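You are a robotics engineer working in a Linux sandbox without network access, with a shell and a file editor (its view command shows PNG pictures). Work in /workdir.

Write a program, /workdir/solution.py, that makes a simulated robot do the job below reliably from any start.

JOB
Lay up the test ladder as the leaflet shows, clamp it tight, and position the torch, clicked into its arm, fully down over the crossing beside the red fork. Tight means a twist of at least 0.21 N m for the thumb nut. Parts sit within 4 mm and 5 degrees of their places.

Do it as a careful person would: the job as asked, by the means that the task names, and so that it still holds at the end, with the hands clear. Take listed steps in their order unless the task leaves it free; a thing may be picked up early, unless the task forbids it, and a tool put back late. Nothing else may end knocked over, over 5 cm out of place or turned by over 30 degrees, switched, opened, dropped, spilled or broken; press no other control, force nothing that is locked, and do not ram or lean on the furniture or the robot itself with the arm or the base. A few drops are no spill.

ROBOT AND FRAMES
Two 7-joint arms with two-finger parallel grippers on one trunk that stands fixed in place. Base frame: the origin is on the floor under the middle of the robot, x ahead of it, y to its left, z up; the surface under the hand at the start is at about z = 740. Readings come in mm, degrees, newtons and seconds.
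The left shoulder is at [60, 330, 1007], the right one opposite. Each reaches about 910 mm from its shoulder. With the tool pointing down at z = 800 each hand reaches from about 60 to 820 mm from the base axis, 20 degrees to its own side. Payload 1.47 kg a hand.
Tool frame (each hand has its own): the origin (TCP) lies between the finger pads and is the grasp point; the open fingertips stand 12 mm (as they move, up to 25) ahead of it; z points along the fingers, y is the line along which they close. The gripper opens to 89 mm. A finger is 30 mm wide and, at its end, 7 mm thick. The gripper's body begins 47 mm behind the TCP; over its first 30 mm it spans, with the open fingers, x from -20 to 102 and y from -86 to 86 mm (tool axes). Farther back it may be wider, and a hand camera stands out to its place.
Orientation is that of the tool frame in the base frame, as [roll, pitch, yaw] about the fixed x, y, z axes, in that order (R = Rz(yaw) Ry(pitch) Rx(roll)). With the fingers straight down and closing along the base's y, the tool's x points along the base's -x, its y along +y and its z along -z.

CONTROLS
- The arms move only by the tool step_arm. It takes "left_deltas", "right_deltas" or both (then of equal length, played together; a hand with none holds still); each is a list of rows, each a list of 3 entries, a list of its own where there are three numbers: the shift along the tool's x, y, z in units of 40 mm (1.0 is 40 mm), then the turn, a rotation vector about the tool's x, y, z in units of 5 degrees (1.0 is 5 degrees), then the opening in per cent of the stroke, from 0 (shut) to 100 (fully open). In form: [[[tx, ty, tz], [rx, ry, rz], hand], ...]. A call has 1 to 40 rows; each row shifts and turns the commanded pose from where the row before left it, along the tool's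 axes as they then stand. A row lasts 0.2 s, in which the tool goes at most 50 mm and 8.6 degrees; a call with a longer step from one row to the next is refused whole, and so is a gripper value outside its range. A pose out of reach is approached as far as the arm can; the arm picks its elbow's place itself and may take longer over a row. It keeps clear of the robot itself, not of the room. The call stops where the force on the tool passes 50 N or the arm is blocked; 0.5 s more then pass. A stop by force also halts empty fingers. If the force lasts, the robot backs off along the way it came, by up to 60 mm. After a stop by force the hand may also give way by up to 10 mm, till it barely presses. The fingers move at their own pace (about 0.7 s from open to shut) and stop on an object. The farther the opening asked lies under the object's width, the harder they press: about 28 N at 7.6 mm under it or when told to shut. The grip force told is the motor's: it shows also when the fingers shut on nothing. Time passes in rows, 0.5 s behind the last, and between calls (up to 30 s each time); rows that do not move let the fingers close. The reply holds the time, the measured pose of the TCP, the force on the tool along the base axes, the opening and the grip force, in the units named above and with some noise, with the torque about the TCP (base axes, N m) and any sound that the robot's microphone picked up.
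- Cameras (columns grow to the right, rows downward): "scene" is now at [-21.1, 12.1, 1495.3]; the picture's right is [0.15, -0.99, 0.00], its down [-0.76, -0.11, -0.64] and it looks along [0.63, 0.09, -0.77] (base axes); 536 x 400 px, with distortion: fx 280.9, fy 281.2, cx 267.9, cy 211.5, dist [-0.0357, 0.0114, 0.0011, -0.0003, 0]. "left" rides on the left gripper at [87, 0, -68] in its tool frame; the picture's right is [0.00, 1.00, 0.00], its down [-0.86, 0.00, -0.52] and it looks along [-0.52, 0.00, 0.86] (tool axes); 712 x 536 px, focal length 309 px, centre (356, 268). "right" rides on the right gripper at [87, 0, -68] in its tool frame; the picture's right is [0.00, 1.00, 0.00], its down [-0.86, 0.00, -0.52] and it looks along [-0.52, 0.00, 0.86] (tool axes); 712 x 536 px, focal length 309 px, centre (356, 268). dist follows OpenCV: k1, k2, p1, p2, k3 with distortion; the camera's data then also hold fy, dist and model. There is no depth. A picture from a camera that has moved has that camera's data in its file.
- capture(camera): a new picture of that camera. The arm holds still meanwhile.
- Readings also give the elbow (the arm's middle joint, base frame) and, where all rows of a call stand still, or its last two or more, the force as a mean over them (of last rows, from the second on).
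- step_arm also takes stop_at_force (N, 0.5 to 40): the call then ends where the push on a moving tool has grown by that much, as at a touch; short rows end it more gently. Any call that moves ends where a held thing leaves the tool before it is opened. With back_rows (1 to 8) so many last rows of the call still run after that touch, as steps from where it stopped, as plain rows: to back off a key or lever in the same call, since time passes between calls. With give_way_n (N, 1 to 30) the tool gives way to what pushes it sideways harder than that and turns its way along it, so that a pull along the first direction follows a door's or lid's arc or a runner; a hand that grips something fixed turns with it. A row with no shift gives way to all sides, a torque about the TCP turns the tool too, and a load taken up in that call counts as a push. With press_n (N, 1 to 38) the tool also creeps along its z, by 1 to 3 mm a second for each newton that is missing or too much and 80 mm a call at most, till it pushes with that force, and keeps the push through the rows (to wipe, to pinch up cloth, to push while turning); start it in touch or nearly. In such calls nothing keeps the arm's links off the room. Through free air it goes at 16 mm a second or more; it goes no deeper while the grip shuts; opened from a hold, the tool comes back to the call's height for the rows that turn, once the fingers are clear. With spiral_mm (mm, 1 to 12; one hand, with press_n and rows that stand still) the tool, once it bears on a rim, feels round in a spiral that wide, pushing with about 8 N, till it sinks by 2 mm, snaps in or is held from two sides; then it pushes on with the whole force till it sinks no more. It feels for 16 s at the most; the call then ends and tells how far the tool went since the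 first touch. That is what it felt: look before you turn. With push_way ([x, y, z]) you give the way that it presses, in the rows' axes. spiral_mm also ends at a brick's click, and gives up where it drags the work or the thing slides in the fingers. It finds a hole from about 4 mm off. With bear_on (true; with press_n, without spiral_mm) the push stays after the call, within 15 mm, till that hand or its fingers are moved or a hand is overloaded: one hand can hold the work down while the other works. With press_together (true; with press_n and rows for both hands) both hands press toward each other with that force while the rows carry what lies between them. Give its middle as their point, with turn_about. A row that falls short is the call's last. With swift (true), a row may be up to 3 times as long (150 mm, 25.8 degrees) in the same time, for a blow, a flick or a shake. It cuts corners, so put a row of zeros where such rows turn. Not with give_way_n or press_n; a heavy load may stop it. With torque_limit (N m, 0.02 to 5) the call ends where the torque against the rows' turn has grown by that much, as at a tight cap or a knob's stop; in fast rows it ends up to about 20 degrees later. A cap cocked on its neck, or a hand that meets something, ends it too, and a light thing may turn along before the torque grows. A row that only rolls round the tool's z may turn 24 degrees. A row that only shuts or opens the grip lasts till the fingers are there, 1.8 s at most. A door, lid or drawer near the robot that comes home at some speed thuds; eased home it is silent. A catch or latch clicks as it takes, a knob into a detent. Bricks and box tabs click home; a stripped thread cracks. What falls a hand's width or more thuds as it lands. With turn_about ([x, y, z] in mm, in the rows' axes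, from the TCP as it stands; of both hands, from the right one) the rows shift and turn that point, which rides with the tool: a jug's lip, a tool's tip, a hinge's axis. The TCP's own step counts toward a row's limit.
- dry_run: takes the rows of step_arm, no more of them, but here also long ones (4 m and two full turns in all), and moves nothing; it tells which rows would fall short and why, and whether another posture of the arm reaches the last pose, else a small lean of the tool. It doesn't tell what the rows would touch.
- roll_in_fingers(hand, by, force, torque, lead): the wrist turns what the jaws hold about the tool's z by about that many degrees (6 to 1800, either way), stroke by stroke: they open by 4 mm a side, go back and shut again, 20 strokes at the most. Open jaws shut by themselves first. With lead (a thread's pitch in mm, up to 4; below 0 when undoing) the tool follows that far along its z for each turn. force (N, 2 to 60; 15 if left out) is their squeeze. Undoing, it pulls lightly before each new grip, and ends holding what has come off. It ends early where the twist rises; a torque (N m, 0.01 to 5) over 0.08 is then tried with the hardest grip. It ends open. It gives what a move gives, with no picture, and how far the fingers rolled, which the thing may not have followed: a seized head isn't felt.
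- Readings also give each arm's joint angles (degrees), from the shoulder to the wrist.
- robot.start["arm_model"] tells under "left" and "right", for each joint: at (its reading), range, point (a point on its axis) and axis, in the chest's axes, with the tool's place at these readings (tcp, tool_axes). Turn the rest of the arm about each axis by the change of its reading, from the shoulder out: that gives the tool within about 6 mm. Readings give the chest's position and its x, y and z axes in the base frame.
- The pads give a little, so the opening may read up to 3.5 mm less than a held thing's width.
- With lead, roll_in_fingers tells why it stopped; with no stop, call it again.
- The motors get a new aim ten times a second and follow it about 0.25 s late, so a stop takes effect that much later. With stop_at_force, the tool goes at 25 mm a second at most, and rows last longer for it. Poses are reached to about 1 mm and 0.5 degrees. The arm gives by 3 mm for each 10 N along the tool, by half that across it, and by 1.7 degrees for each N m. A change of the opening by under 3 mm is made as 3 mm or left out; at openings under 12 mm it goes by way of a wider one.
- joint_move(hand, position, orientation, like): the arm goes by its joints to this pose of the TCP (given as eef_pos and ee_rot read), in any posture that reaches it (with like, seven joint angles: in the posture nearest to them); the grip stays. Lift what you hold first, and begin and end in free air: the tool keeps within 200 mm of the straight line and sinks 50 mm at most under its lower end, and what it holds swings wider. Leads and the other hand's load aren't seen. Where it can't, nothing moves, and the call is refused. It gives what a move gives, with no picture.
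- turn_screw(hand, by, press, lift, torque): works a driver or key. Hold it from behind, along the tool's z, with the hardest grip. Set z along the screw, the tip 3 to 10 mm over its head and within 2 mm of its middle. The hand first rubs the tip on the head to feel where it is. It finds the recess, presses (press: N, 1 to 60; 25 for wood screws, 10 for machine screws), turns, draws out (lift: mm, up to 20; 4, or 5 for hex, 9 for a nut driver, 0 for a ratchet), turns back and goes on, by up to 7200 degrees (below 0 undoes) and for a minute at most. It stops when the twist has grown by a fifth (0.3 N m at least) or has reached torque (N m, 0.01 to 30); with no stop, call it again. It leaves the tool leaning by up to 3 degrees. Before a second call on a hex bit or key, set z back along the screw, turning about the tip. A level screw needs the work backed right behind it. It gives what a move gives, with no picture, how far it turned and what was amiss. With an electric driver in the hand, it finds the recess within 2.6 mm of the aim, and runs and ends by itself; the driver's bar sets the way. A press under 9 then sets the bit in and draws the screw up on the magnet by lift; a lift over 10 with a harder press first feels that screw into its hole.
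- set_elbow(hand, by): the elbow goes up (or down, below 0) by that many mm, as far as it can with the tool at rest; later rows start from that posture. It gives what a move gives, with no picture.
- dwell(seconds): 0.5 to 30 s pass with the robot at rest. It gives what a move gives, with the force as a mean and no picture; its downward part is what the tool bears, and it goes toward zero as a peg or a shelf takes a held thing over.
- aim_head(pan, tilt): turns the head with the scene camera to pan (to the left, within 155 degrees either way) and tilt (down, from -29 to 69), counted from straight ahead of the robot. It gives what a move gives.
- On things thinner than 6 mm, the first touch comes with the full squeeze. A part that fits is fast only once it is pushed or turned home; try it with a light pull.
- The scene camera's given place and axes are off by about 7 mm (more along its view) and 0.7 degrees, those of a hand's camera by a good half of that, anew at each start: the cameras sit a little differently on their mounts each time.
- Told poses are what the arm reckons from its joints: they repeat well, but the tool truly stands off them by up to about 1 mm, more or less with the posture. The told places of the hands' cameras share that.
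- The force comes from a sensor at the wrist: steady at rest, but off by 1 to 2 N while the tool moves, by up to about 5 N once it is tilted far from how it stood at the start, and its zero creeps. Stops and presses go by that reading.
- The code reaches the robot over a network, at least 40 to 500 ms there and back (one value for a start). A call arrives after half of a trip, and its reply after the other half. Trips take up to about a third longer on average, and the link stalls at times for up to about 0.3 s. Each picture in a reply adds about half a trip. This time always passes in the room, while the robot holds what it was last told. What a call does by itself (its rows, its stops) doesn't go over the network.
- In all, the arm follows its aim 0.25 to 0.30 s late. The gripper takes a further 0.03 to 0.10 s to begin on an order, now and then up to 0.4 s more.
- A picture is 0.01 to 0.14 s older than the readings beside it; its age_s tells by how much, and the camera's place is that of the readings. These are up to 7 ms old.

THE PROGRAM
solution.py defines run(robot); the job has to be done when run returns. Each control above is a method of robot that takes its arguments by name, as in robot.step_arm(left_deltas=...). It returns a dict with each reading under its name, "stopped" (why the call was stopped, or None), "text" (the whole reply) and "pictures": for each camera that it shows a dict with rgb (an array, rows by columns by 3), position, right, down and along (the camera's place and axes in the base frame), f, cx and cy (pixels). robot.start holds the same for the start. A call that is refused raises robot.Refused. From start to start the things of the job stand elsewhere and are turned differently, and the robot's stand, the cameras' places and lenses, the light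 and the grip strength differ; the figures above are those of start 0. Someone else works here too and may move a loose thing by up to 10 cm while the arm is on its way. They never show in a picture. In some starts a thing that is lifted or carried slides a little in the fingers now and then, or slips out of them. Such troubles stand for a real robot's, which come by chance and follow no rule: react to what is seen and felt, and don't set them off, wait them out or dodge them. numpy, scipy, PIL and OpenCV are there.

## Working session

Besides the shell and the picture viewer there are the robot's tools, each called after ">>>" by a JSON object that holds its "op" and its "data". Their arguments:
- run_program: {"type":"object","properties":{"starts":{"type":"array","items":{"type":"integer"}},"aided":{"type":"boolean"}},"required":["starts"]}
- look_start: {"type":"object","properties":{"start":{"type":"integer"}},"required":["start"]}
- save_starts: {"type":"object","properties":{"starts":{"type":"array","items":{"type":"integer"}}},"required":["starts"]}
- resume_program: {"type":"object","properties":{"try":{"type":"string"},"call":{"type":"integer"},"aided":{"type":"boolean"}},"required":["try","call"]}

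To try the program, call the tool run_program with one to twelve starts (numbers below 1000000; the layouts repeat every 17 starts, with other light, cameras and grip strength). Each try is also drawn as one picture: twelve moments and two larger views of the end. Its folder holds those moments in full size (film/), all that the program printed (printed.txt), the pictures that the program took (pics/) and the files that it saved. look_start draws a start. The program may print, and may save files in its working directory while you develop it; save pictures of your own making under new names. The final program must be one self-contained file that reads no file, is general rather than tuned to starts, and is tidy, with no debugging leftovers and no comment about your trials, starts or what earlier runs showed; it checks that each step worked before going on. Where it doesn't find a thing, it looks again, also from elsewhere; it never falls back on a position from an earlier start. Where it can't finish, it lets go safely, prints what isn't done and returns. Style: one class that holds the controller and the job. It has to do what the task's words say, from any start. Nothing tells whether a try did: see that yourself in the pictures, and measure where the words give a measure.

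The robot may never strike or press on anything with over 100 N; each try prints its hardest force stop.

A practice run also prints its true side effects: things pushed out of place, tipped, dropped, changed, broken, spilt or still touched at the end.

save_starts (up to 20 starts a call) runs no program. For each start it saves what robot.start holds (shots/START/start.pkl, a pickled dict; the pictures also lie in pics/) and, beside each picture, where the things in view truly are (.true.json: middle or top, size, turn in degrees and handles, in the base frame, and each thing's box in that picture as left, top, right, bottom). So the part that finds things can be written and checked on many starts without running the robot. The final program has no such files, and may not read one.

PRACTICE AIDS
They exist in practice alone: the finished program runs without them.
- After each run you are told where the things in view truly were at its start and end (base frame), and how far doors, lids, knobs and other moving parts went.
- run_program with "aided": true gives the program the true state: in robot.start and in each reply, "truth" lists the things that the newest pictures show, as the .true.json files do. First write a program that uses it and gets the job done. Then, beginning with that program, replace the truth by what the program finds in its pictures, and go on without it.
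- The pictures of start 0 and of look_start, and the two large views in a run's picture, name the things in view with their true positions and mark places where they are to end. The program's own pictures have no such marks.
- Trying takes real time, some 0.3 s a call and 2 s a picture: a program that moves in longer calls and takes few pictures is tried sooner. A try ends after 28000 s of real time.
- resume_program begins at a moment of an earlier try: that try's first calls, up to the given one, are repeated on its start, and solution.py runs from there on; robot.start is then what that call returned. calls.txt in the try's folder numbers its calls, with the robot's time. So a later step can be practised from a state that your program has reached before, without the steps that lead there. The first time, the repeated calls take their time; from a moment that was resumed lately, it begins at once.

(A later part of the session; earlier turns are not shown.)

```bash
cd /workdir; wc -l src/*.py; cat build.sh; cat src/a1_head.py src/a2_kinds.py src/a3_grips.py
```

```text
  282 src/a1_head.py
   53 src/a2_kinds.py
  113 src/a3_grips.py
  145 src/b1_view.py
  164 src/b2_colour.py
  250 src/c_move.py
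  143 src/d_look.py
   20 src/e_survey.py
   87 src/f_find.py
   42 src/f_track.py
  149 src/g_plan.py
  201 src/h_handle.py
   71 src/i_job.py
 1720 total
cd /workdir; cat $(ls src/*.py | LC_ALL=C sort -V -t_ -k1,1) > job.py
"""Lay up the test ladder in its jig, clamp it, and set the torch over the marked crossing.

Lengths are in mm, angles in degrees, poses are 4x4 matrices. Unless a name says otherwise they
are in the jig frame: its origin lies under the middle of the two outer pin holes, x points from
the inner forks to the outer ones, and z is the height over the floor.

The hand cameras are first calibrated on the jig. Parts are found by colour and measured by fitting
their outlines to several pictures; grasps and paths are chosen against a solid model of the bench.
"""
from itertools import chain, islice, product, zip_longest
from types import SimpleNamespace as Record

import cv2
import numpy as np
from scipy.optimize import least_squares
from scipy.spatial import cKDTree
from scipy.spatial.transform import Rotation

X, Y, Z = np.eye(3)
HANDS = ("left", "right")
STROKE = 88.9
CAMERA, CAMERA_AXES = np.array([87.0, 0.0, -68.0]), np.array([[0, 1, 0], [-0.86, 0, -0.52], [-0.52, 0, 0.86]])
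BENCH, PLATE = 740.0, 760.0
BENCH_X, BENCH_Y = (-209.0, 430.0), (-700.0, 690.0)
FENCE = 800.0
ARC_CENTRE = -471.2
FORK_ANGLES = (16.5, 11.0, 5.5, 0.0, -5.5, -11.0, -16.5)
RED_FORK = -11.0
MAST = np.array([60.0, -260.0])
HOLDER = np.array([139.5, -148.2])
RING_WIDTH, CARRIAGE_TRAVEL = 38.0, 40.0
THREAD_PITCH, THREAD_LENGTH, NUT_TORQUE = 1.25, 7.5, 0.3
TOLERANCE = 4.0
GREEN, GREY, BLUE, RED, DARK, STEEL, OTHER = range(7)
USUAL_SHADES = {GREEN: (4.8, -0.28, -0.2), GREY: (5.13, -0.13, -0.11)}
CELL, HOVER = 4.0, 45.0
NEIGHBOURS = np.array([[(0, 0), (6, 0), (-6, 0), (0, 6), (0, -6)]])


# ---------------------------------------------------------------- poses and solids

def unit(vectors):
    return vectors / np.maximum(np.linalg.norm(vectors, axis=-1, keepdims=True), 1e-9)


def dot(first, second):
    return np.sum(first * second, axis=-1)


def ramp(values, zero, one):
    return np.clip((values - zero) / (one - zero), 0, 1)


def angle_between(first, second):
    return np.degrees(np.arccos(np.clip(dot(unit(first), unit(second)), -1, 1)))


def shift(x, y, z):
    pose = np.eye(4)
    pose[:3, 3] = x, y, z
    return pose


def turn(axis, angle=1.0):
    pose = np.eye(4)
    pose[:3, :3] = Rotation.from_rotvec(np.asarray(axis, float) * angle, degrees=True).as_matrix()
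    return pose


def swing(first, second):
    """The smallest turn that takes one direction to another."""
    across = np.cross(first, second)
    if np.linalg.norm(across) < 1e-6:
        across = np.cross(first, [0.6, 0.64, 0.48])
    return turn(unit(across), angle_between(first, second))


def turn_vector(pose):
    return Rotation.from_matrix(pose[..., :3, :3]).as_rotvec(degrees=True)


def apply(pose, points):
    return points @ pose[:3, :3].T + pose[:3, 3]


def on_arc(angle, radius, height):
    """The frame at this place on the jig's arcs, with x pointing outward."""
    return shift(ARC_CENTRE, 0, height) @ turn(Z, angle) @ shift(radius, 0, 0)


def taper(first, second, tint=OTHER):
    """The solid between two level rectangles, each given as (xs, ys, z)."""
    corners = [(x, y, z) for xs, ys, z in (first, second) for x in xs for y in ys]
    normals = unit(np.array([X, Y, Z, Y + Z, Y - Z]))
    return Record(corners=np.array(corners, float), normals=normals, tint=tint)


def block(xs, ys, zs, tint=OTHER):
    return taper((xs, ys, zs[0]), (xs, ys, zs[1]), tint)


def rod(radius, zs, tint=OTHER):
    """A cylinder about the z axis, or a cone if two radii are given."""
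    angles = np.linspace(0, 2 * np.pi, 24, endpoint=False)
    corners = [(r * np.cos(a), r * np.sin(a), z) for r, z in zip(np.broadcast_to(radius, 2), zs) for a in angles]
    return Record(corners=np.array(corners), normals=unit(np.array([X, Y, Z, X + Y, X - Y])), tint=tint)


def placed(pose, solids):
    return [Record(corners=apply(pose, s.corners), normals=s.normals @ pose[:3, :3].T, tint=s.tint) for s in solids]


def bent(radius, half_angle, count, make):
    """Solids along an arc that passes the origin along z and bulges toward x."""
    step = 2 * half_angle / count
    half = radius * np.tan(np.radians(step / 2))
    return [solid for k in range(count) for solid in
            placed(along_arc(radius, step * (k + 0.5) - half_angle), [make((-half, half))])]


def along_arc(radius, angle):
    return shift(-radius, 0, 0) @ turn(Y, -angle) @ shift(radius, 0, 0)


def skin(solids, spacing):
    """Points all over these solids."""
    points = []
    for solid in solids:
        if len(solid.corners) == 8:
            grid = solid.corners.reshape(2, 2, 2, 3)
        else:
            grid = solid.corners.reshape(2, -1, 3)[:, ::3]
        for axis in range(3 if grid.ndim == 4 else 1):
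            first, last = np.take(grid, 0, axis), np.take(grid, 1, axis)
            count = int(np.ceil(np.linalg.norm(last - first, axis=-1).max() / spacing)) + 1
            grid = np.linspace(first, last, count, axis=axis)
        outer = np.ones(grid.shape[:-1], bool)
        if grid.ndim == 4:
            outer[1:-1, 1:-1, 1:-1] = False
        points.append(grid[outer])
    return np.concatenate(points)


def bundle(solids):
    """Solids as arrays: each is the space between five pairs of planes."""
    spans = [solid.corners @ solid.normals.T for solid in solids]
    return Record(normals=np.array([solid.normals for solid in solids]),
                  near=np.array([span.min(0) for span in spans]), far=np.array([span.max(0) for span in spans]),
                  low=np.array([solid.corners.min(0) for solid in solids]),
                  high=np.array([solid.corners.max(0) for solid in solids]))


def clearance(points, world, enough=15.0):
    """The least distance from these points to the bundled solids, as far as it is under `enough`."""
    close = np.flatnonzero(np.all((world.low < points.max(0) + enough) & (world.high > points.min(0) - enough), 1))
    if not len(close):
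        return enough
    points = points[points[:, 2] < world.high[close, 2].max() + enough]
    pairs = np.ones((len(points), len(close)), bool)
    for axis in range(3):
        pairs &= points[:, axis, None] > world.low[close, axis] - enough
        pairs &= points[:, axis, None] < world.high[close, axis] + enough
    point, solid = np.nonzero(pairs)
    solid = close[solid]
    along = np.einsum("ij,ikj->ik", points[point], world.normals[solid])
    return np.maximum(along - world.far[solid], world.near[solid] - along).max(1).min(initial=enough)


def hit_depths(origin, rays, solid):
    """How far along each ray the solid begins; infinite for a miss."""
    spans, rates = solid.normals @ (solid.corners - origin).T, solid.normals @ rays.T
    rates[np.abs(rates) < 1e-9] = 1e-9
    first, second = spans.min(1, keepdims=True) / rates, spans.max(1, keepdims=True) / rates
    enter, leave = np.minimum(first, second).max(0), np.maximum(first, second).min(0)
    return np.where((enter < leave) & (enter > 0), enter, np.inf)


# ---------------------------------------------------------------- what things look like

def fingertip(gap):
    """How far the fingertips stand ahead of the TCP."""
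    return np.sqrt(55.0 ** 2 - (gap / 2 - 9) ** 2) - 29.6


def finger_solids(gap):
    tip, inner = fingertip(gap), gap / 2
    return [solid for side in (0, 180) for solid in placed(turn(Z, side), [
        block((-15, 15), (inner, inner + 7), (tip - 7.5, tip)),
        block((-15, 15), (inner, inner + 13.7), (tip - 41, tip - 7.5))])]


def linkage_solids(gap):
    tip, inner = fingertip(gap), gap / 2
    knee_y, knee_z = 56 + 0.39 * gap, tip - 61 - 0.25 * gap
    return [solid for side in (0, 180) for solid in placed(turn(Z, side), [
        taper(((-15, 15), (inner + 2, inner + 17), tip - 40), ((-15, 15), (inner + 2, knee_y), knee_z)),
        taper(((-10, 10), (40, knee_y), knee_z), ((-10, 10), (40, 58), -92))])]


HAND_BODY = [taper(((-25, 25), (-58, 58), -44), ((-42, 42), (-54, 54), -150)),
             block((-43, 43), (-58, 58), (-190, -150)), block((-60, -30), (-22, 22), (-122, -78)),
             block((72, 118), (-21, 21), (-103, -58)), block((35, 80), (-9, 9), (-132, -82))]
PLATE_SOLID = block((-139.3, 91), (-210, 210), (BENCH, PLATE), GREY)
RAIL_SOLID = block((120.5, 161), (-179.5, 205.3), (BENCH, 757.7), BLUE)
HOLES = [on_arc(angle, radius, PLATE) for angle in (13.75, -13.75) for radius in (485, 425)]
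STUDS = [on_arc(angle, 455, 0) for angle in (21, -21)]


def ground_height(xs, ys):
    heights = np.full(np.shape(xs), BENCH)
    for solid in (PLATE_SOLID, RAIL_SOLID):
        low, high = solid.corners.min(0), solid.corners.max(0)
        heights = np.where((xs > low[0]) & (xs < high[0]) & (ys > low[1]) & (ys < high[1]), high[2], heights)
    return heights


def fixture_solids():
    """Everything on the bench that stays where it is."""
    solids = [block(BENCH_X, BENCH_Y, (BENCH - 40, BENCH), GREEN), PLATE_SOLID, RAIL_SOLID,
              block((15, 105), (-310, -210), (BENCH, PLATE), GREY),
              block((-139, -119), (-94, 96), (BENCH, PLATE + 0.1), DARK)]
    for angle, (radius, flip) in product(FORK_ANGLES, ((522, 0), (388, 180))):
        tint = RED if (angle, radius) == (RED_FORK, 522) else DARK
        solids += placed(on_arc(angle, radius, PLATE) @ turn(Z, flip), [
            block((0, 12), (5, 10.5), (0, 26), tint), block((0, 12), (-10.5, -5), (0, 26), tint),
            block((12, 17.5), (-10.5, 10.5), (0, 26), tint)])
    for side in (1, -1):
        for radius in (513.2, 396.8):
            solids += placed(on_arc(13.75 * side, radius, PLATE), [block((-5.2, 5.2), (-7, 7), (0, 14), DARK)])
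        for radius in (500, 410):
            solids += placed(on_arc(20.2 * side, radius, PLATE), [block((-8, 8), (0, 10 * side), (0, 14), DARK)])
        for x in (77, -125):
            solids += placed(shift(x, 196 * side, PLATE), [rod(9, (0, 7), STEEL)])
    for stud in STUDS:
        solids += placed(stud, [rod(10, (PLATE, 782), DARK), rod(4, (782, 805), STEEL)])
    for y in (-15, -71):
        solids += placed(shift(140, y, 0), [rod(3, (758, 768), STEEL)])
    solids += placed(shift(*HOLDER, 0), [rod(17, (756, 840), DARK)])
    solids += [block((x - 8, x + 8), (224, 425), (BENCH, 752), DARK) for x in (-132.5, -2.5, 127.5)]
    solids += [block((-184, 86), (y - 8, y + 8), (BENCH, 752), DARK) for y in (-367.5, -447.5)]
    return solids + placed(shift(*MAST, 0), [rod(35, (PLATE, 766), DARK), rod(26, (766, 787), RED)])


def ring_pose(angle, slide, sunk=0.0):
    """The top of the torch ring: the mast is swung clockwise, the boom drawn out and the carriage lowered by this much."""
    return shift(*MAST, 0) @ turn(Z, -angle) @ shift(-103 - slide, -38, 903 - sunk)


def stand_setting(point):
    """The angle and slide that bring the ring over a point."""
    x, y = point[:2] - MAST
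    reach = np.sqrt(x * x + y * y - 38 ** 2)
    return np.array([np.degrees(np.arctan2(y, -x) + np.arctan2(38, reach)), reach - 103])


def stand_solids(angle, slide, sunk=0.0):
    """The mast with its carriage, boom and ring."""
    solids = [block((-14, 14), (-14, 14), (787, 946), STEEL), block((-18, 18), (-18, 18), (820, 828), DARK),
              block((-17, 17), (-17, 17), (946, 951), DARK)]
    solids += placed(shift(0, -38, -sunk), [block((-20, 20), (-15, 57), (868, 914), RED), rod(11, (914, 950), DARK)])
    solids += placed(shift(-slide, -38, -sunk), [block((-86, 126), (-10, 10), (881, 901), STEEL),
                                                 block((126, 132), (-13, 13), (878, 904), DARK)])
    solids += placed(shift(-103 - slide, -38, -sunk), [rod(RING_WIDTH / 2, (879, 903), DARK)])
    return placed(shift(*MAST, 0) @ turn(Z, -angle), solids)


def leaflet_solids(pose, half_width=210):
    """The leaflet on its stand, from the middle of its lower edge."""
    return placed(pose @ turn(Y, 30), [block((0, 60), (-half_width, half_width), (-10, 305))])


def other_hand(hand):
    return HANDS[hand == "left"]


LOOKING_TURNS = [(turn(Z, toward) @ turn(Y, lean) @ turn(Z, yaw - toward) @ turn(Y, 180))[:3, :3]
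                 for lean, toward in [(0, 0), *product((18, 36), range(0, 360, 45))] for yaw in range(0, 360, 20)]
SEARCH_PLACES = ((330, -330, 0), (560, -100, 35), (100, -560, -35))
SURVEY_PLACES = ((-150, 0, 750), (-30, 400, 750), (170, 330, 750), (170, 80, 750), (170, -170, 750), (160, -370, 750),
                 (-90, -380, 750), (*HOLDER, 905))
LADDER_PLACES = ((-35, 95, 775), (-35, -95, 775))
FURTHER_PLACES = [(x, y, 750) for y in (90, -70, 250, -240, 410, -400, 570, -560) for x in (-120, 30, 200)]


# ---------------------------------------------------------------- the loose parts

LYING = turn(X, 90)


def make_kind(name, colour, solids, half, shown=None, bend=1e5, sunk=-np.inf, grain=2.5, **traits):
    """A kind of part. Its z axis runs along it, `half` each way, and `shown` are the solids that have its colour.

    What is below `sunk` may stand in a hole.
    """
    points = skin(solids, 4)
    return Record(name=name, colour=colour, solids=solids, half=half, shown=shown or solids, bend=bend, grain=grain,
                  points=points, body=points[points[:, 2] > sunk], **traits)


def along(kind, distance):
    return along_arc(kind.bend, np.degrees(distance / kind.bend))


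def spine(kind, distances):
    angles = np.asarray(distances) / kind.bend
    return kind.bend * np.column_stack([np.cos(angles) - 1, 0 * angles, np.sin(angles)])


def make_bar(name, colour, radius):
    return make_kind(name, colour, bent(radius, 20, 10, lambda zs: rod(7, zs)), radius * np.radians(20), bend=radius,
                     grain=5, headings=range(0, 360, 3))


def tipped(angle, height, count):
    """Poses over the origin, with the axis this far from upright toward all sides."""
    return [shift(0, 0, height) @ turn(Z, 360 * k / count) @ turn(Y, angle) for k in range(count)]


PIN = make_kind("pin", "brass", [rod((4, 5), (-23, -20)), rod(5, (-20, -7)), rod(7, (-7, 15)), rod((7, 4), (15, 23))], 23,
                sunk=-6, grain=2,
                likely=tipped(0, 23, 1) + tipped(0, 7, 1) + tipped(90, 7, 8) + tipped(49, 18, 6) + tipped(180, 23, 1))
NUT = make_kind("nut", "brass", [rod(8.5, (-8.5, -3.5)), rod(14.2, (-3.5, 8.5))], 8.5,
                likely=tipped(0, 8.5, 1) + tipped(180, 8.5, 1) + tipped(50, 13, 5) + tipped(90, 14, 6) + tipped(130, 13, 5))
RUNG = make_kind("rung", "silver", [rod(4, (-77.5, 77.5))], 77.5, grain=2, headings=range(0, 180, 3))
LONG_BAR, SHORT_BAR = make_bar("long bar", "rust", 500), make_bar("short bar", "dark", 410)
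STRAP = make_kind("strap", "blue", bent(455, 21, 10, lambda zs: block((-11.5, 11.5), (-5, 5), zs)) + [
    solid for angle in (21, -21) for solid in placed(along_arc(455, angle) @ turn(X, 90), [rod(11.5, (-5, 5))])],
    178, bend=455, grain=4, headings=range(0, 360, 3))
TORCH_NOZZLE, TORCH_GRIP = [rod((8.5, 10), (-65, -58)), rod(10, (-58, -24))], [rod(14, (7, 61)), rod((14, 10), (61, 65))]
TORCH = make_kind("torch", "red", [rod(1, (-75.5, -65)), *TORCH_NOZZLE, rod(10, (-24, 2)), rod(16.5, (2, 7)), *TORCH_GRIP,
                                   rod(6.5, (65, 75.5))], 75.5, TORCH_NOZZLE + TORCH_GRIP, sunk=3, headings=range(0, 360, 10))
LEAFLET = make_kind("leaflet", "plate", placed(turn(Y, 30), [block((-2, 60), (-228, 228), (0, 305))]), 0,
                    placed(turn(Y, 30), [block((0, 1), (y, y + 140), (0, 90)) for y in (-210, -70, 70)]), grain=6)
STOCK = ((TORCH, 1), (STRAP, 1), (LONG_BAR, 1), (SHORT_BAR, 1), (RUNG, 7), (NUT, 2), (PIN, 4))
IN_HOLDER = shift(*HOLDER, 837.5)


def style(side, leans, depths, places, rolls=(0,), edges=(0,)):
    """Grips that come from one side of a part: 0 is its top end, 90 across it. The first value in each list is the best.

    They lean away from that side, overreach the point held by a depth, hold that point at a place along the part,
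    are rolled about the part, and have it toward an edge of the fingers.
    """
    for lean, depth, place, roll, edge, flip in product(leans, depths, places, rolls, edges, (0, 180)):
        sine, cosine = abs(np.sin(np.radians(lean))), np.cos(np.radians(lean))
        inset = min(15.0, depth / (2 * sine + 1e-6)) + edge
        behind = (depth - inset * sine) / cosine
        if abs(15 - inset) < 13.4 and behind > 1.2:
            yield Record(turn=turn(Z, roll) @ turn(Y, 180 + side + lean), flip=turn(Z, flip), place=place,
                         across=np.copysign(1, lean) * (15 - inset), behind=behind,
                         cost=0.15 * abs(lean) + 2 * max(0, depths[0] - depth) + 0.2 * abs(place - places[0])
                         + 0.8 * abs(roll - rolls[0]) + 0.8 * abs(edge))


def equip(kind, width, gaps, lift, drops, symmetries, rests, *styles):
    """Give a kind of part what is needed to handle it.

    It is `width` wide between the fingers, which come at it open by one of `gaps`. It is free of any seat after
    a rise of `lift`, and may be let go one of `drops` over its own. `rests` are the ways it can be set down.
    """
    grips, body = list(chain(*styles)), bundle(HAND_BODY)
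    tools = np.array([along(kind, grip.place) @ grip.turn @ shift(grip.across, 0, grip.behind - fingertip(width)) @ grip.flip
                      for grip in grips])
    fitting = [clearance(apply(np.linalg.inv(tool), kind.points), body) > 5 for tool in tools]
    vars(kind).update(width=width, gaps=gaps, lift=lift, drops=drops, symmetries=np.array(symmetries), rests=rests,
                      grips=tools[fitting], grip_costs=np.array([grip.cost for grip in grips])[fitting])


def both_ways(*values):
    return [0, *values, *(-value for value in values)]


def flat_rests(height, count):
    return [shift(0, 0, height) @ turn(Z, 30 * k) @ LYING for k in range(count)]


SPINS = [turn(Z, angle) for angle in (*range(0, 360, 15), 5, -5, 10, -10)]
FLIPS = [np.eye(4), turn(X, 180)]
equip(PIN, 14, (26, 20), 20, (0, 4, 7), SPINS, tipped(0, 23, 1) + tipped(90, 7, 8),
      style(0, (0, 12, 24, 36, 48), (10, 5.5), (7,), edges=both_ways(8)),
      style(90, (0, -14, -28, -36, -45, -54, -62, 20, 36, 54), (6.8, 4.5), (5, 9, 1)))
equip(NUT, 28.8, (42, 35), 16, (0,), SPINS, tipped(0, 8.5, 1) + tipped(90, 15.5, 8),
      style(0, (0, 8, 16, 26), (6, 3.5), (2.5,), edges=both_ways(9)), style(0, (36, 45, 54, 62), (10.5, 6), (2.5,), edges=both_ways(3.5)),
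      style(180, (0, 20, 36, 48, 56, 62), (8,), (0,), edges=(0, 2, 3.5)), style(90, both_ways(12, 25), (8, 4), (2.5,), edges=both_ways(9)))
equip(RUNG, 8, (22, 15), 16, (0, 3, 6), [flip @ spin for flip in FLIPS for spin in SPINS], flat_rests(4, 6),
      style(90, (0, 15, 28, 40), (7, 3.8, 2.3), both_ways(20, 40, 58)))
for bar in (LONG_BAR, SHORT_BAR):
    equip(bar, 14.5, (28, 20), 34, (0, 3), FLIPS, flat_rests(7, 12),
          style(90, both_ways(12, 24), (6, 4, 2.5), both_ways(24, 48), [90 + roll for roll in both_ways(9, 17, 25)]))
equip(STRAP, 23, (36, 30), 27, (0, 3, 6), FLIPS, flat_rests(5, 12), style(90, both_ways(12, 24), (4.5, 2.5), both_ways(24, 48), (90,)))
equip(TORCH, 28.5, (44, 37), 86, (0,), SPINS, tipped(92, 14.5, 12),
      style(0, (0, 10, 20, 30), (16,), (46,)), style(90, (0, -20, -36, -45, -54, 20), (12,), (28, 42)))

CROSSING = on_arc(RED_FORK, 500, 0)[:3, 3]
LAYERS = ((PIN, [hole @ shift(0, 0, 7) for hole in HOLES]),
          (LONG_BAR, [on_arc(0, 500, 767) @ LYING]), (SHORT_BAR, [on_arc(0, 410, 767) @ LYING]),
          (RUNG, [on_arc(angle, 455, 778) @ turn(Z, 90) @ LYING for angle in FORK_ANGLES]),
          (STRAP, [on_arc(0, 455, 787) @ LYING]), (NUT, [stud @ shift(0, 0, 800.5) for stud in STUDS]))


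def raised(height, pose):
    return shift(0, 0, height) @ pose


def squared(kind, pose):
    """The same place of a round part, spun so that its x axis is as upright as it can be."""
    if kind.bend < 1e5:
        return pose
    return pose @ turn(Z, np.degrees(np.arctan2(pose[2, 1], pose[2, 0])))


def misplacement(kind, pose, goal):
    """How far the ends and the middle of a part lie from where they would be at the goal."""
    points = spine(kind, np.array([-1, 0, 1]) * max(kind.half, 23))
    return min(np.linalg.norm(apply(pose, points) - apply(goal @ flip, points), axis=1).max()
               for flip in FLIPS[:1 if kind.colour in ("brass", "red") else 2])


def seat_near(kind, pose, within):
    """The seat in which a part at this pose lies, and its exact place there: a nut may be higher up on its stud."""
    for other, seats in LAYERS:
        for seat in seats if other is kind else ():
            place = raised(np.clip(pose[2, 3] - seat[2, 3], 0, THREAD_LENGTH * (kind is NUT)), seat)
            if misplacement(kind, pose, place) < within:
                return seat, place
    return None, None


def tidy_poses(kind, pose):
    """Poses near this one in which such a part rests squarely, each with the ways in which it may still be adjusted."""
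    x, y = pose[:2, 3]
    place = seat_near(kind, pose, 7)[1]
    if place is not None:
        return [(place, (1.5, 1.5, 1.5, 0.1, 0.1, 0.1))]
    sideways, level = (9, 9, 0.1, 0.1, 0.1, 0.1), (9, 0.1, 9, 0.1, 9, 0.1)
    if kind.colour == "brass":
        return [(shift(x, y, ground_height(x, y)) @ rest, sideways) for rest in kind.likely[:2]]
    if kind is TORCH:
        return [(IN_HOLDER, (1, 1, 0.1, 0.1, 0.1, 0.1))]
    flat = turn(Z, np.degrees(np.arctan2(pose[0, 2], -pose[1, 2]))) @ LYING
    poses = [shift(x, y, height + kind.rests[0][2, 3]) @ flat @ roll for height in (BENCH, 752) for roll in (np.eye(4), turn(Z, 180))]
    return [(tidy, level) for tidy in poses[::2 if kind is RUNG else 1] if misplacement(kind, pose, tidy) < 5]


def over_ladder(points):
    """Whether any of these points lies where the ladder is built."""
    radii, angles = np.hypot(points[:, 0] - ARC_CENTRE, points[:, 1]), np.arctan2(points[:, 1], points[:, 0] - ARC_CENTRE)
    return bool(np.any((radii > 374) & (radii < 536) & (np.abs(angles) < np.radians(24.5))))
```

```bash
cd /workdir; cat src/b1_view.py src/b2_colour.py
```

```text
# ---------------------------------------------------------------- pictures

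def make_view(picture):
    told = np.eye(4)
    told[:3] = np.column_stack([picture[key] for key in ("right", "down", "along", "position")])
    rgb = np.asarray(picture["rgb"])
    lens = np.array([[picture["f"], 0, picture["cx"]], [0, picture.get("fy", picture["f"]), picture["cy"]], [0, 0, 1]])
    if picture.get("dist") is not None:
        rgb = cv2.undistort(rgb, lens, np.asarray(picture["dist"], float))
    return Record(rgb=rgb, told=told, pose=told, focal=np.diag(lens)[:2], centre=lens[:2, 2] - 0.5, maps={})


def project(view, points):
    """Pixels and depths of points."""
    local = (points - view.pose[:3, 3]) @ view.pose[:3, :3]
    return local[..., :2] / np.maximum(local[..., 2:], 1.0) * view.focal + view.centre, local[..., 2]


def rays_through(view, pixels):
    """Rays of depth one."""
    flat = (pixels - view.centre) / view.focal
    return np.concatenate([flat, np.ones_like(flat[..., :1])], -1) @ view.pose[:3, :3].T


def at_height(view, pixels, height):
    rays = rays_through(view, pixels)
    return view.pose[:3, 3] + rays * ((height - view.pose[2, 3]) / np.minimum(rays[..., 2], -1e-3))[..., None]


def sample(image, pixels, outside=0, blend=True):
    """The image's values at a two-dimensional array of pixels."""
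    return cv2.remap(image, np.clip(pixels, -9e3, 9e3).astype(np.float32), None,
                     cv2.INTER_LINEAR if blend else cv2.INTER_NEAREST, borderValue=[outside] * 4)


def render(view, solids):
    """Depth and tint of the solids in this view, at half its size."""
    height, width = view.rgb.shape[0] // 2, view.rgb.shape[1] // 2
    rays = rays_through(view, np.dstack(np.meshgrid(np.arange(width), np.arange(height))) * 2 + 0.5)
    depth, tint = np.full((height, width), 5e3, np.float32), np.full((height, width), OTHER, np.uint8)
    for solid in solids:
        pixels, depths = project(view, solid.corners)
        left, top = np.clip(pixels.min(0) / 2 - 1, 0, (width, height)).astype(int)
        right, bottom = np.clip(pixels.max(0) / 2 + 2, 0, (width, height)).astype(int)
        if depths.min() < 1 < depths.max():
            left, top, right, bottom = 0, 0, width, height
        window = np.s_[top:bottom, left:right]
        if depths.max() > 1 and depth[window].size:
            hits = hit_depths(view.pose[:3, 3], rays[window].reshape(-1, 3), solid).reshape(depth[window].shape)
            tint[window][hits < depth[window]] = solid.tint
            depth[window] = np.minimum(depth[window], hits)
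    return depth, tint


def hide_behind(view, solids):
    """Note in a view what these solids hide."""
    depth, tint = render(view, solids)
    view.tint = np.where(depth < view.depth + 5, tint, view.tint)
    view.depth = np.minimum(view.depth, cv2.erode(depth, np.ones((3, 3))))


def shades(rgb):
    """Brightness, redness and blueness on a logarithmic scale; the last two are measured against green."""
    red, green, blue = cv2.split(np.log(rgb.astype(np.float32) + 6))
    return green, red - green, blue - green


def outline(view, solids, spacing):
    """Points on the silhouette of convex solids, and the silhouette's outward normals there."""
    points, normals, hulls = [np.zeros((0, 3))], [np.zeros((0, 2))], []
    for solid in solids:
        pixels, depths = project(view, solid.corners)
        if depths.min() < 15:
            continue
        first = cv2.convexHull(pixels.astype(np.float32), returnPoints=False).ravel()
        second = np.roll(first, -1)
        sides = pixels[second] - pixels[first]
        lengths = np.maximum(np.linalg.norm(sides, axis=1), 1e-6)
        outward = sides[:, ::-1] * (1, -1) / lengths[:, None]
        ends = np.cumsum(lengths)
        marks = np.arange(spacing / 2, ends[-1], spacing)
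        side = np.searchsorted(ends, marks)
        back = ((ends[side] - marks) / lengths[side])[:, None]
        points.append(solid.corners[second[side]] * (1 - back) + solid.corners[first[side]] * back)
        normals.append(outward[side])
        hulls.append((outward, dot(outward, pixels[first])))
    points, normals = np.concatenate(points), np.concatenate(normals)
    beyond = project(view, points)[0] + normals
    free = np.ones(len(points), bool)
    for outward, offsets in hulls:
        free &= (beyond @ outward.T - offsets).max(1) > 0.3
    return points[free], normals[free]


def find_edges(view, solids, colour, reach, spacing, slack=2.0):
    """Where the picture shows the unhidden silhouette of the solids, within `reach` pixels of its place."""
    like, mute = likeness(view, colour)
    points, normals = outline(view, solids, spacing)
    pixels, depths = project(view, points)
    if len(points):
        probes = pixels[:, None] + normals[:, None] * np.array([-1.0, 3.0])[:, None]
        open_to_view = sample(view.depth, probes / 2 - 0.25, blend=False).min(1) > depths - 4
        open_to_view &= sample(mute, probes / 2 - 0.25, 1, blend=False)[:, 1] == 0
        points, normals, pixels = points[open_to_view], normals[open_to_view], pixels[open_to_view]
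    if not len(points):
        nothing = np.zeros(0)
        return Record(points=points, normals=normals, pixels=pixels, offsets=nothing, strength=nothing, borne=nothing)
    steps = np.arange(-reach - 4, reach + 5)
    profiles = sample(like, pixels[:, None] + normals[:, None] * steps[:, None]).astype(np.float32) / 255
    kernel = np.array([[0.5, 1, 1, 0, -1, -1, -0.5]], np.float32) / 2.5
    drops = cv2.filter2D(profiles, -1, kernel)[:, 3:-3]
    best = 1 + np.argmax(drops[:, 1:-1] * (1 - 0.35 * (steps[4:-4] / reach) ** 2), 1)
    before, peak, after = (drops[np.arange(len(best)), best + k] for k in (-1, 0, 1))
    offsets = best - reach - 1 + np.clip((after - before) / np.maximum(4 * peak - 2 * before - 2 * after, 1e-3), -1, 1)
    strength = ramp(peak, 0.15, 0.6)
    return Record(points=points, normals=normals, pixels=pixels + normals * offsets[:, None], offsets=offsets,
                  strength=strength, borne=strength * np.exp(-(offsets / slack) ** 2))


def match_jig(view):
    """The jig's rough pose in the base frame by the colours of plate, rail and bench, and how well they match."""
    cell = 6.0
    xs, ys = np.arange(-100, 1200, cell), np.arange(-1100, 1100, cell)
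    pixels = project(view, np.dstack([*np.meshgrid(xs, ys, indexing="ij"), np.full((len(xs), len(ys)), PLATE)]))[0]
    light, red, blue = shades(cv2.blur(view.rgb, (3, 3)))
    layers = np.dstack([0.3 * light, -(red + blue), 0.6 * (blue - red)])
    seen = sample(np.ones_like(light), pixels)[..., None]
    plan = sample(layers - np.median(layers, (0, 1)), pixels) * seen
    grid = np.dstack(np.meshgrid(*[np.arange(-45, 46) * cell] * 2, indexing="ij"))
    best = (-1.0, None)
    for yaw in range(-45, 46, 3):
        x, y = np.moveaxis(grid @ turn(Z, yaw)[:2, :2], 2, 0)
        pattern = np.zeros((*x.shape, 3), np.float32)
        pattern[:] = 0.0, 0.45, 0.05
        pattern[(x > -139) & (x < 91) & (abs(y) < 210)] = 0.12, 0.05, 0.0
        pattern[(x > 118) & (x < 160) & (y > -178) & (y < 202)] = -0.05, 0.15, 0.55
        known = (x > -185) & (x < 200) & (abs(y) < 235)
        pattern = (pattern - pattern[known].mean(0)) * known[..., None]
        scores = cv2.matchTemplate(plan, pattern, cv2.TM_CCORR) / np.sum(pattern ** 2)
        row, column = np.unravel_index(scores.argmax(), scores.shape)
        if scores.max() > best[0]:
            best = float(scores.max()), shift(xs[row + 45], ys[column + 45], 0) @ turn(Z, yaw)
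    return best


def colour_balance(view):
    """By how much this picture's shades differ from those of bench and plate in neutral light; None if unseen."""
    layers = np.dstack(shades(view.rgb[::2, ::2]))
    offsets = np.concatenate([layers[view.tint == tint] - usual for tint, usual in USUAL_SHADES.items()])
    return np.median(offsets, 0) if len(offsets) > 4000 else None


def colour_maps(view):
    """For each colour: how like it each pixel is, and the fixtures that cannot be told from it."""
    light, red, blue = (layer - float(offset) for layer, offset in zip(shades(view.rgb), view.balance))
    on_plate = cv2.resize(view.bare[1], light.shape[::-1], interpolation=cv2.INTER_NEAREST) == GREY
    warmth, square = red + 0.35 * blue, np.ones((3, 3))
    grey = ramp(red, -0.25, -0.15) * ramp(red, 0.14, 0.04) * ramp(blue, -0.65, -0.45) * ramp(blue, 0.15, 0.05)
    relief = cv2.morphologyEx(cv2.GaussianBlur(light, (0, 0), 0.6), cv2.MORPH_GRADIENT, square)
    relief = cv2.erode(cv2.dilate(relief, square), square, iterations=2)
    ribbed = ramp(relief, 0.05, 0.13) * ramp(cv2.dilate(light, square, iterations=2), 4.8, 5.0)
    shade = cv2.morphologyEx(light, cv2.MORPH_CLOSE, np.ones((29, 29))) - light
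    return {"plate": (ramp(red + blue, -0.42, -0.14), (GREY, BLUE, RED, DARK, STEEL, OTHER)),
            "rail": (ramp(blue, -0.1, 0.3), (GREY, BLUE, RED, DARK, STEEL, OTHER)),
            "hole": (ramp(shade, 0.12, 0.55), (GREEN, BLUE, RED, DARK, STEEL, OTHER)),
            "brass": (ramp(0.2 * ramp(light, 5.2, 5.5) - blue, 0.3, 0.6) * ramp(warmth, 0.05, -0.06), (OTHER,)),
            "rust": (ramp(red, -0.1, 0.18) * ramp(warmth, -0.12, 0) * ramp(red, 0.6, 0.45), (OTHER,)),
            "dark": (grey * np.where(on_plate, ramp(light, 5.0, 4.65), 1), (DARK, STEEL, OTHER)),
            "silver": (grey * np.where(on_plate, ribbed, 1), (DARK, STEEL, OTHER)),
            "blue": (ramp(blue, -0.03, 0.25), (BLUE, OTHER)),
            "red": (ramp(warmth, -0.05, 0.15), (RED,))}


def likeness(view, colour):
    """How like this colour each pixel is, and a half-size map of where known things make that meaningless."""
    if not view.maps:
        view.maps = {name: ((255 * like).astype(np.uint8), np.isin(np.arange(256), tints).astype(np.uint8))
                     for name, (like, tints) in colour_maps(view).items()}
    like, mute = view.maps[colour]
    return like, cv2.LUT(view.tint, mute)


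def colour_at(view, colour, points):
    """How like the colour the view shows a two-dimensional array of points, and which of them it tells about."""
    like, mute = likeness(view, colour)
    pixels, depths = project(view, points)
    seen = (sample(view.depth, pixels / 2 - 0.25, blend=False) > depths - 8) & (depths > 30)
    return sample(like, pixels) / 255, seen & (sample(mute, pixels / 2 - 0.25, 1, blend=False) == 0)


def support(edge_sets):
    """The share of the expected outline that the pictures bear out."""
    return sum(edges.borne.sum() for edges in edge_sets) / (5 + sum(len(edges.borne) for edges in edge_sets))


def slide(views, kind, pose, span=70):
    """Shift a long part along itself to where it covers most of its colour; also tells how well it is covered."""
    half = int(kind.half)
    line = apply(pose, spine(kind, np.arange(-half - span, half + span + 1)))[None]
    likes, seen = np.array([colour_at(view, kind.colour, line) for view in views])[:, :, 0].transpose(1, 0, 2)
    gains, counts = (np.convolve(values.sum(0), np.ones(2 * half + 1), "valid") for values in ((likes - 0.5) * seen, seen))
    best = int(np.argmax(gains - 0.08 * np.abs(np.arange(-span, span + 1))))
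    return pose @ along(kind, best - span), 0.5 + gains[best] / (counts[best] + 5)


def fit(views, kind, pose, reaches, spread=(15, 15, 15, 30, 30, 30)):
    """Move a part till its outline lies on the edges in the views, searching each of `reaches` (mm) in turn.

    `spread` tells how far it may shift along, and turn about, its own axes. Returns its pose and support.
    """
    moved, found = np.zeros(6), []
    for reach in reaches:
        solids, rows, offsets, weights, found = placed(pose, kind.shown), [], [], [], []
        for view in views:
            scale = view.focal[0] / max(project(view, pose[:3, 3])[1], 60.0)
            edges = find_edges(view, solids, kind.colour, int(np.clip(reach * scale, 3, 24)), kind.grain * scale,
                               max(2.0, 1.3 * scale))
            local = (edges.points - view.pose[:3, 3]) @ view.pose[:3, :3]
            rates = np.column_stack([edges.normals, -dot(edges.normals, local[:, :2] / local[:, 2:])]) * view.focal[0] / local[:, 2:]
            rates = rates @ view.pose[:3, :3].T @ pose[:3, :3]
            rows.append(np.hstack([rates, np.radians(np.cross(apply(np.linalg.inv(pose), edges.points), rates))]))
            offsets.append(edges.offsets)
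            weights.append(np.column_stack([edges.strength, np.full(len(rates), max(0.8, reach * scale / 3))]))
            found.append(edges)
        rows, offsets, (strength, slack) = np.concatenate(rows), np.concatenate(offsets), np.concatenate(weights).T
        step, stiffness = np.zeros(6), 4 / np.square(spread)
        for _ in range(3):
            trust = strength / (1 + ((rows @ step - offsets) / slack) ** 2) / slack ** 2
            step = np.linalg.solve(rows.T * trust @ rows + np.diag(stiffness), rows.T * trust @ offsets - stiffness * moved)
        pose, moved = pose @ shift(*step[:3]) @ turn(step[3:]), moved + step
    return pose, support(found)


def wrong_side_up(views, pose):
    """How much the faces that a nut shows speak against this pose: its top is plain, its underside has a collar."""
    angles, radii = np.meshgrid(np.radians(np.arange(0, 360, 20)), np.arange(6.0, 12.1))
    votes = []
    for view in views:
        facing = dot(unit(view.pose[:3, 3] - pose[:3, 3]), pose[:3, 2])
        face = apply(pose, np.dstack([radii * np.cos(angles), radii * np.sin(angles), 0 * radii + (8.5 if facing > 0 else -5)]))
        like, seen = colour_at(view, "brass", face)
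        if abs(facing) > 0.6 and np.mean(seen & (like > 0.5)) > 0.6:
            light = shades(sample(view.rgb, project(view, face)[0]))[0]
            steps = np.abs(light[2:] - light[:-2]).max(0)[(seen & (like > 0.5)).mean(0) > 0.7]
            rough = ramp(np.median(steps), 0.06, 0.14) if len(steps) else 0.5
            votes.append(rough if facing > 0 else 1 - rough)
    return np.mean(votes) if votes else 0.3


def best_views(views, point, count=3):
    """Those views that see the point from near by and from different sides."""
    seeing, chosen = [], []
    for view in views:
        pixel, depth = project(view, point)
        if depth > 40 and sample(view.depth, pixel[None, None] / 2 + NEIGHBOURS, blend=False).mean() > depth - 25:
            seeing.append((depth, view))
    while seeing and len(chosen) < count:
        rays = [point - view.pose[:3, 3] for view in chosen]
        costs = [depth + 4 * max([0] + [35 - angle_between(ray, point - view.pose[:3, 3]) for ray in rays]) for depth, view in seeing]
        chosen.append(seeing.pop(int(np.argmin(costs)))[1])
    return chosen


def ground_plan(lift):
    """Points of a level grid over the bench, this high over bench, plate and rail."""
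    xs, ys = np.meshgrid(np.arange(BENCH_X[0] - 15, 340, CELL), np.arange(-660, 660, CELL), indexing="ij")
    return np.dstack([xs, ys, ground_height(xs, ys) + lift])


def colour_plan(views, colour, ground):
    """How like the colour the views show each point of the ground plan; steep, near views count most."""
    total, weight = np.zeros((2, *ground.shape[:2]), np.float32)
    for view in views:
        like, seen = colour_at(view, colour, ground)
        distances = np.linalg.norm(ground - view.pose[:3, 3], axis=-1)
        share = seen * ((view.pose[2, 3] - ground[..., 2]) / distances) ** 6 * (250 / distances) ** 2
        total += share * like
        weight += share
    return total / (weight + 0.02)


def footprint_peaks(plan, kind, count):
    """Cells and headings at which the part, lying flat, covers most of its colour and stands out from what is beside it."""
    flat = apply(LYING, np.concatenate([skin([solid], 2) for solid in kind.shown]))[:, :2]
    half = int(np.abs(flat).max() / CELL) + 5
    best, headings = np.zeros_like(plan), np.zeros_like(plan)
    for heading in kind.headings:
        cells = np.round(flat @ turn(Z, heading)[:2, :2].T / CELL).astype(int) + half
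        inside = np.zeros((2 * half + 1,) * 2, np.float32)
        inside[cells[:, 0], cells[:, 1]] = 1
        beside = cv2.dilate(inside, np.ones((5, 5))) - cv2.dilate(inside, np.ones((3, 3)))
        scores = cv2.filter2D(plan, -1, inside / inside.sum() - 0.7 * beside / beside.sum(), borderType=cv2.BORDER_CONSTANT)
        headings[scores > best], best = heading, np.maximum(best, scores)
    peaks = np.argwhere((best == cv2.dilate(best, np.ones((5, 5)))) & (best > 0.12))
    return [(tuple(cell), headings[tuple(cell)]) for cell in sorted(peaks, key=lambda cell: -best[tuple(cell)])[:count]]


def blob_peaks(plan, count):
    smooth = cv2.GaussianBlur(plan, (0, 0), 1.5) - 0.8 * cv2.GaussianBlur(plan, (0, 0), 6)
    peaks = np.argwhere((smooth == cv2.dilate(smooth, np.ones((7, 7)))) & (smooth > 0.07))
    return [tuple(cell) for cell in sorted(peaks, key=lambda cell: -smooth[tuple(cell)])[:count]]


def overlap(first, second):
    """The share of the first part that lies where the second is."""
    gaps = cKDTree(apply(second.pose, second.kind.points)).query(apply(first.pose, first.kind.points[::3]), distance_upper_bound=5)[0]
    return np.mean(gaps < 5)
```

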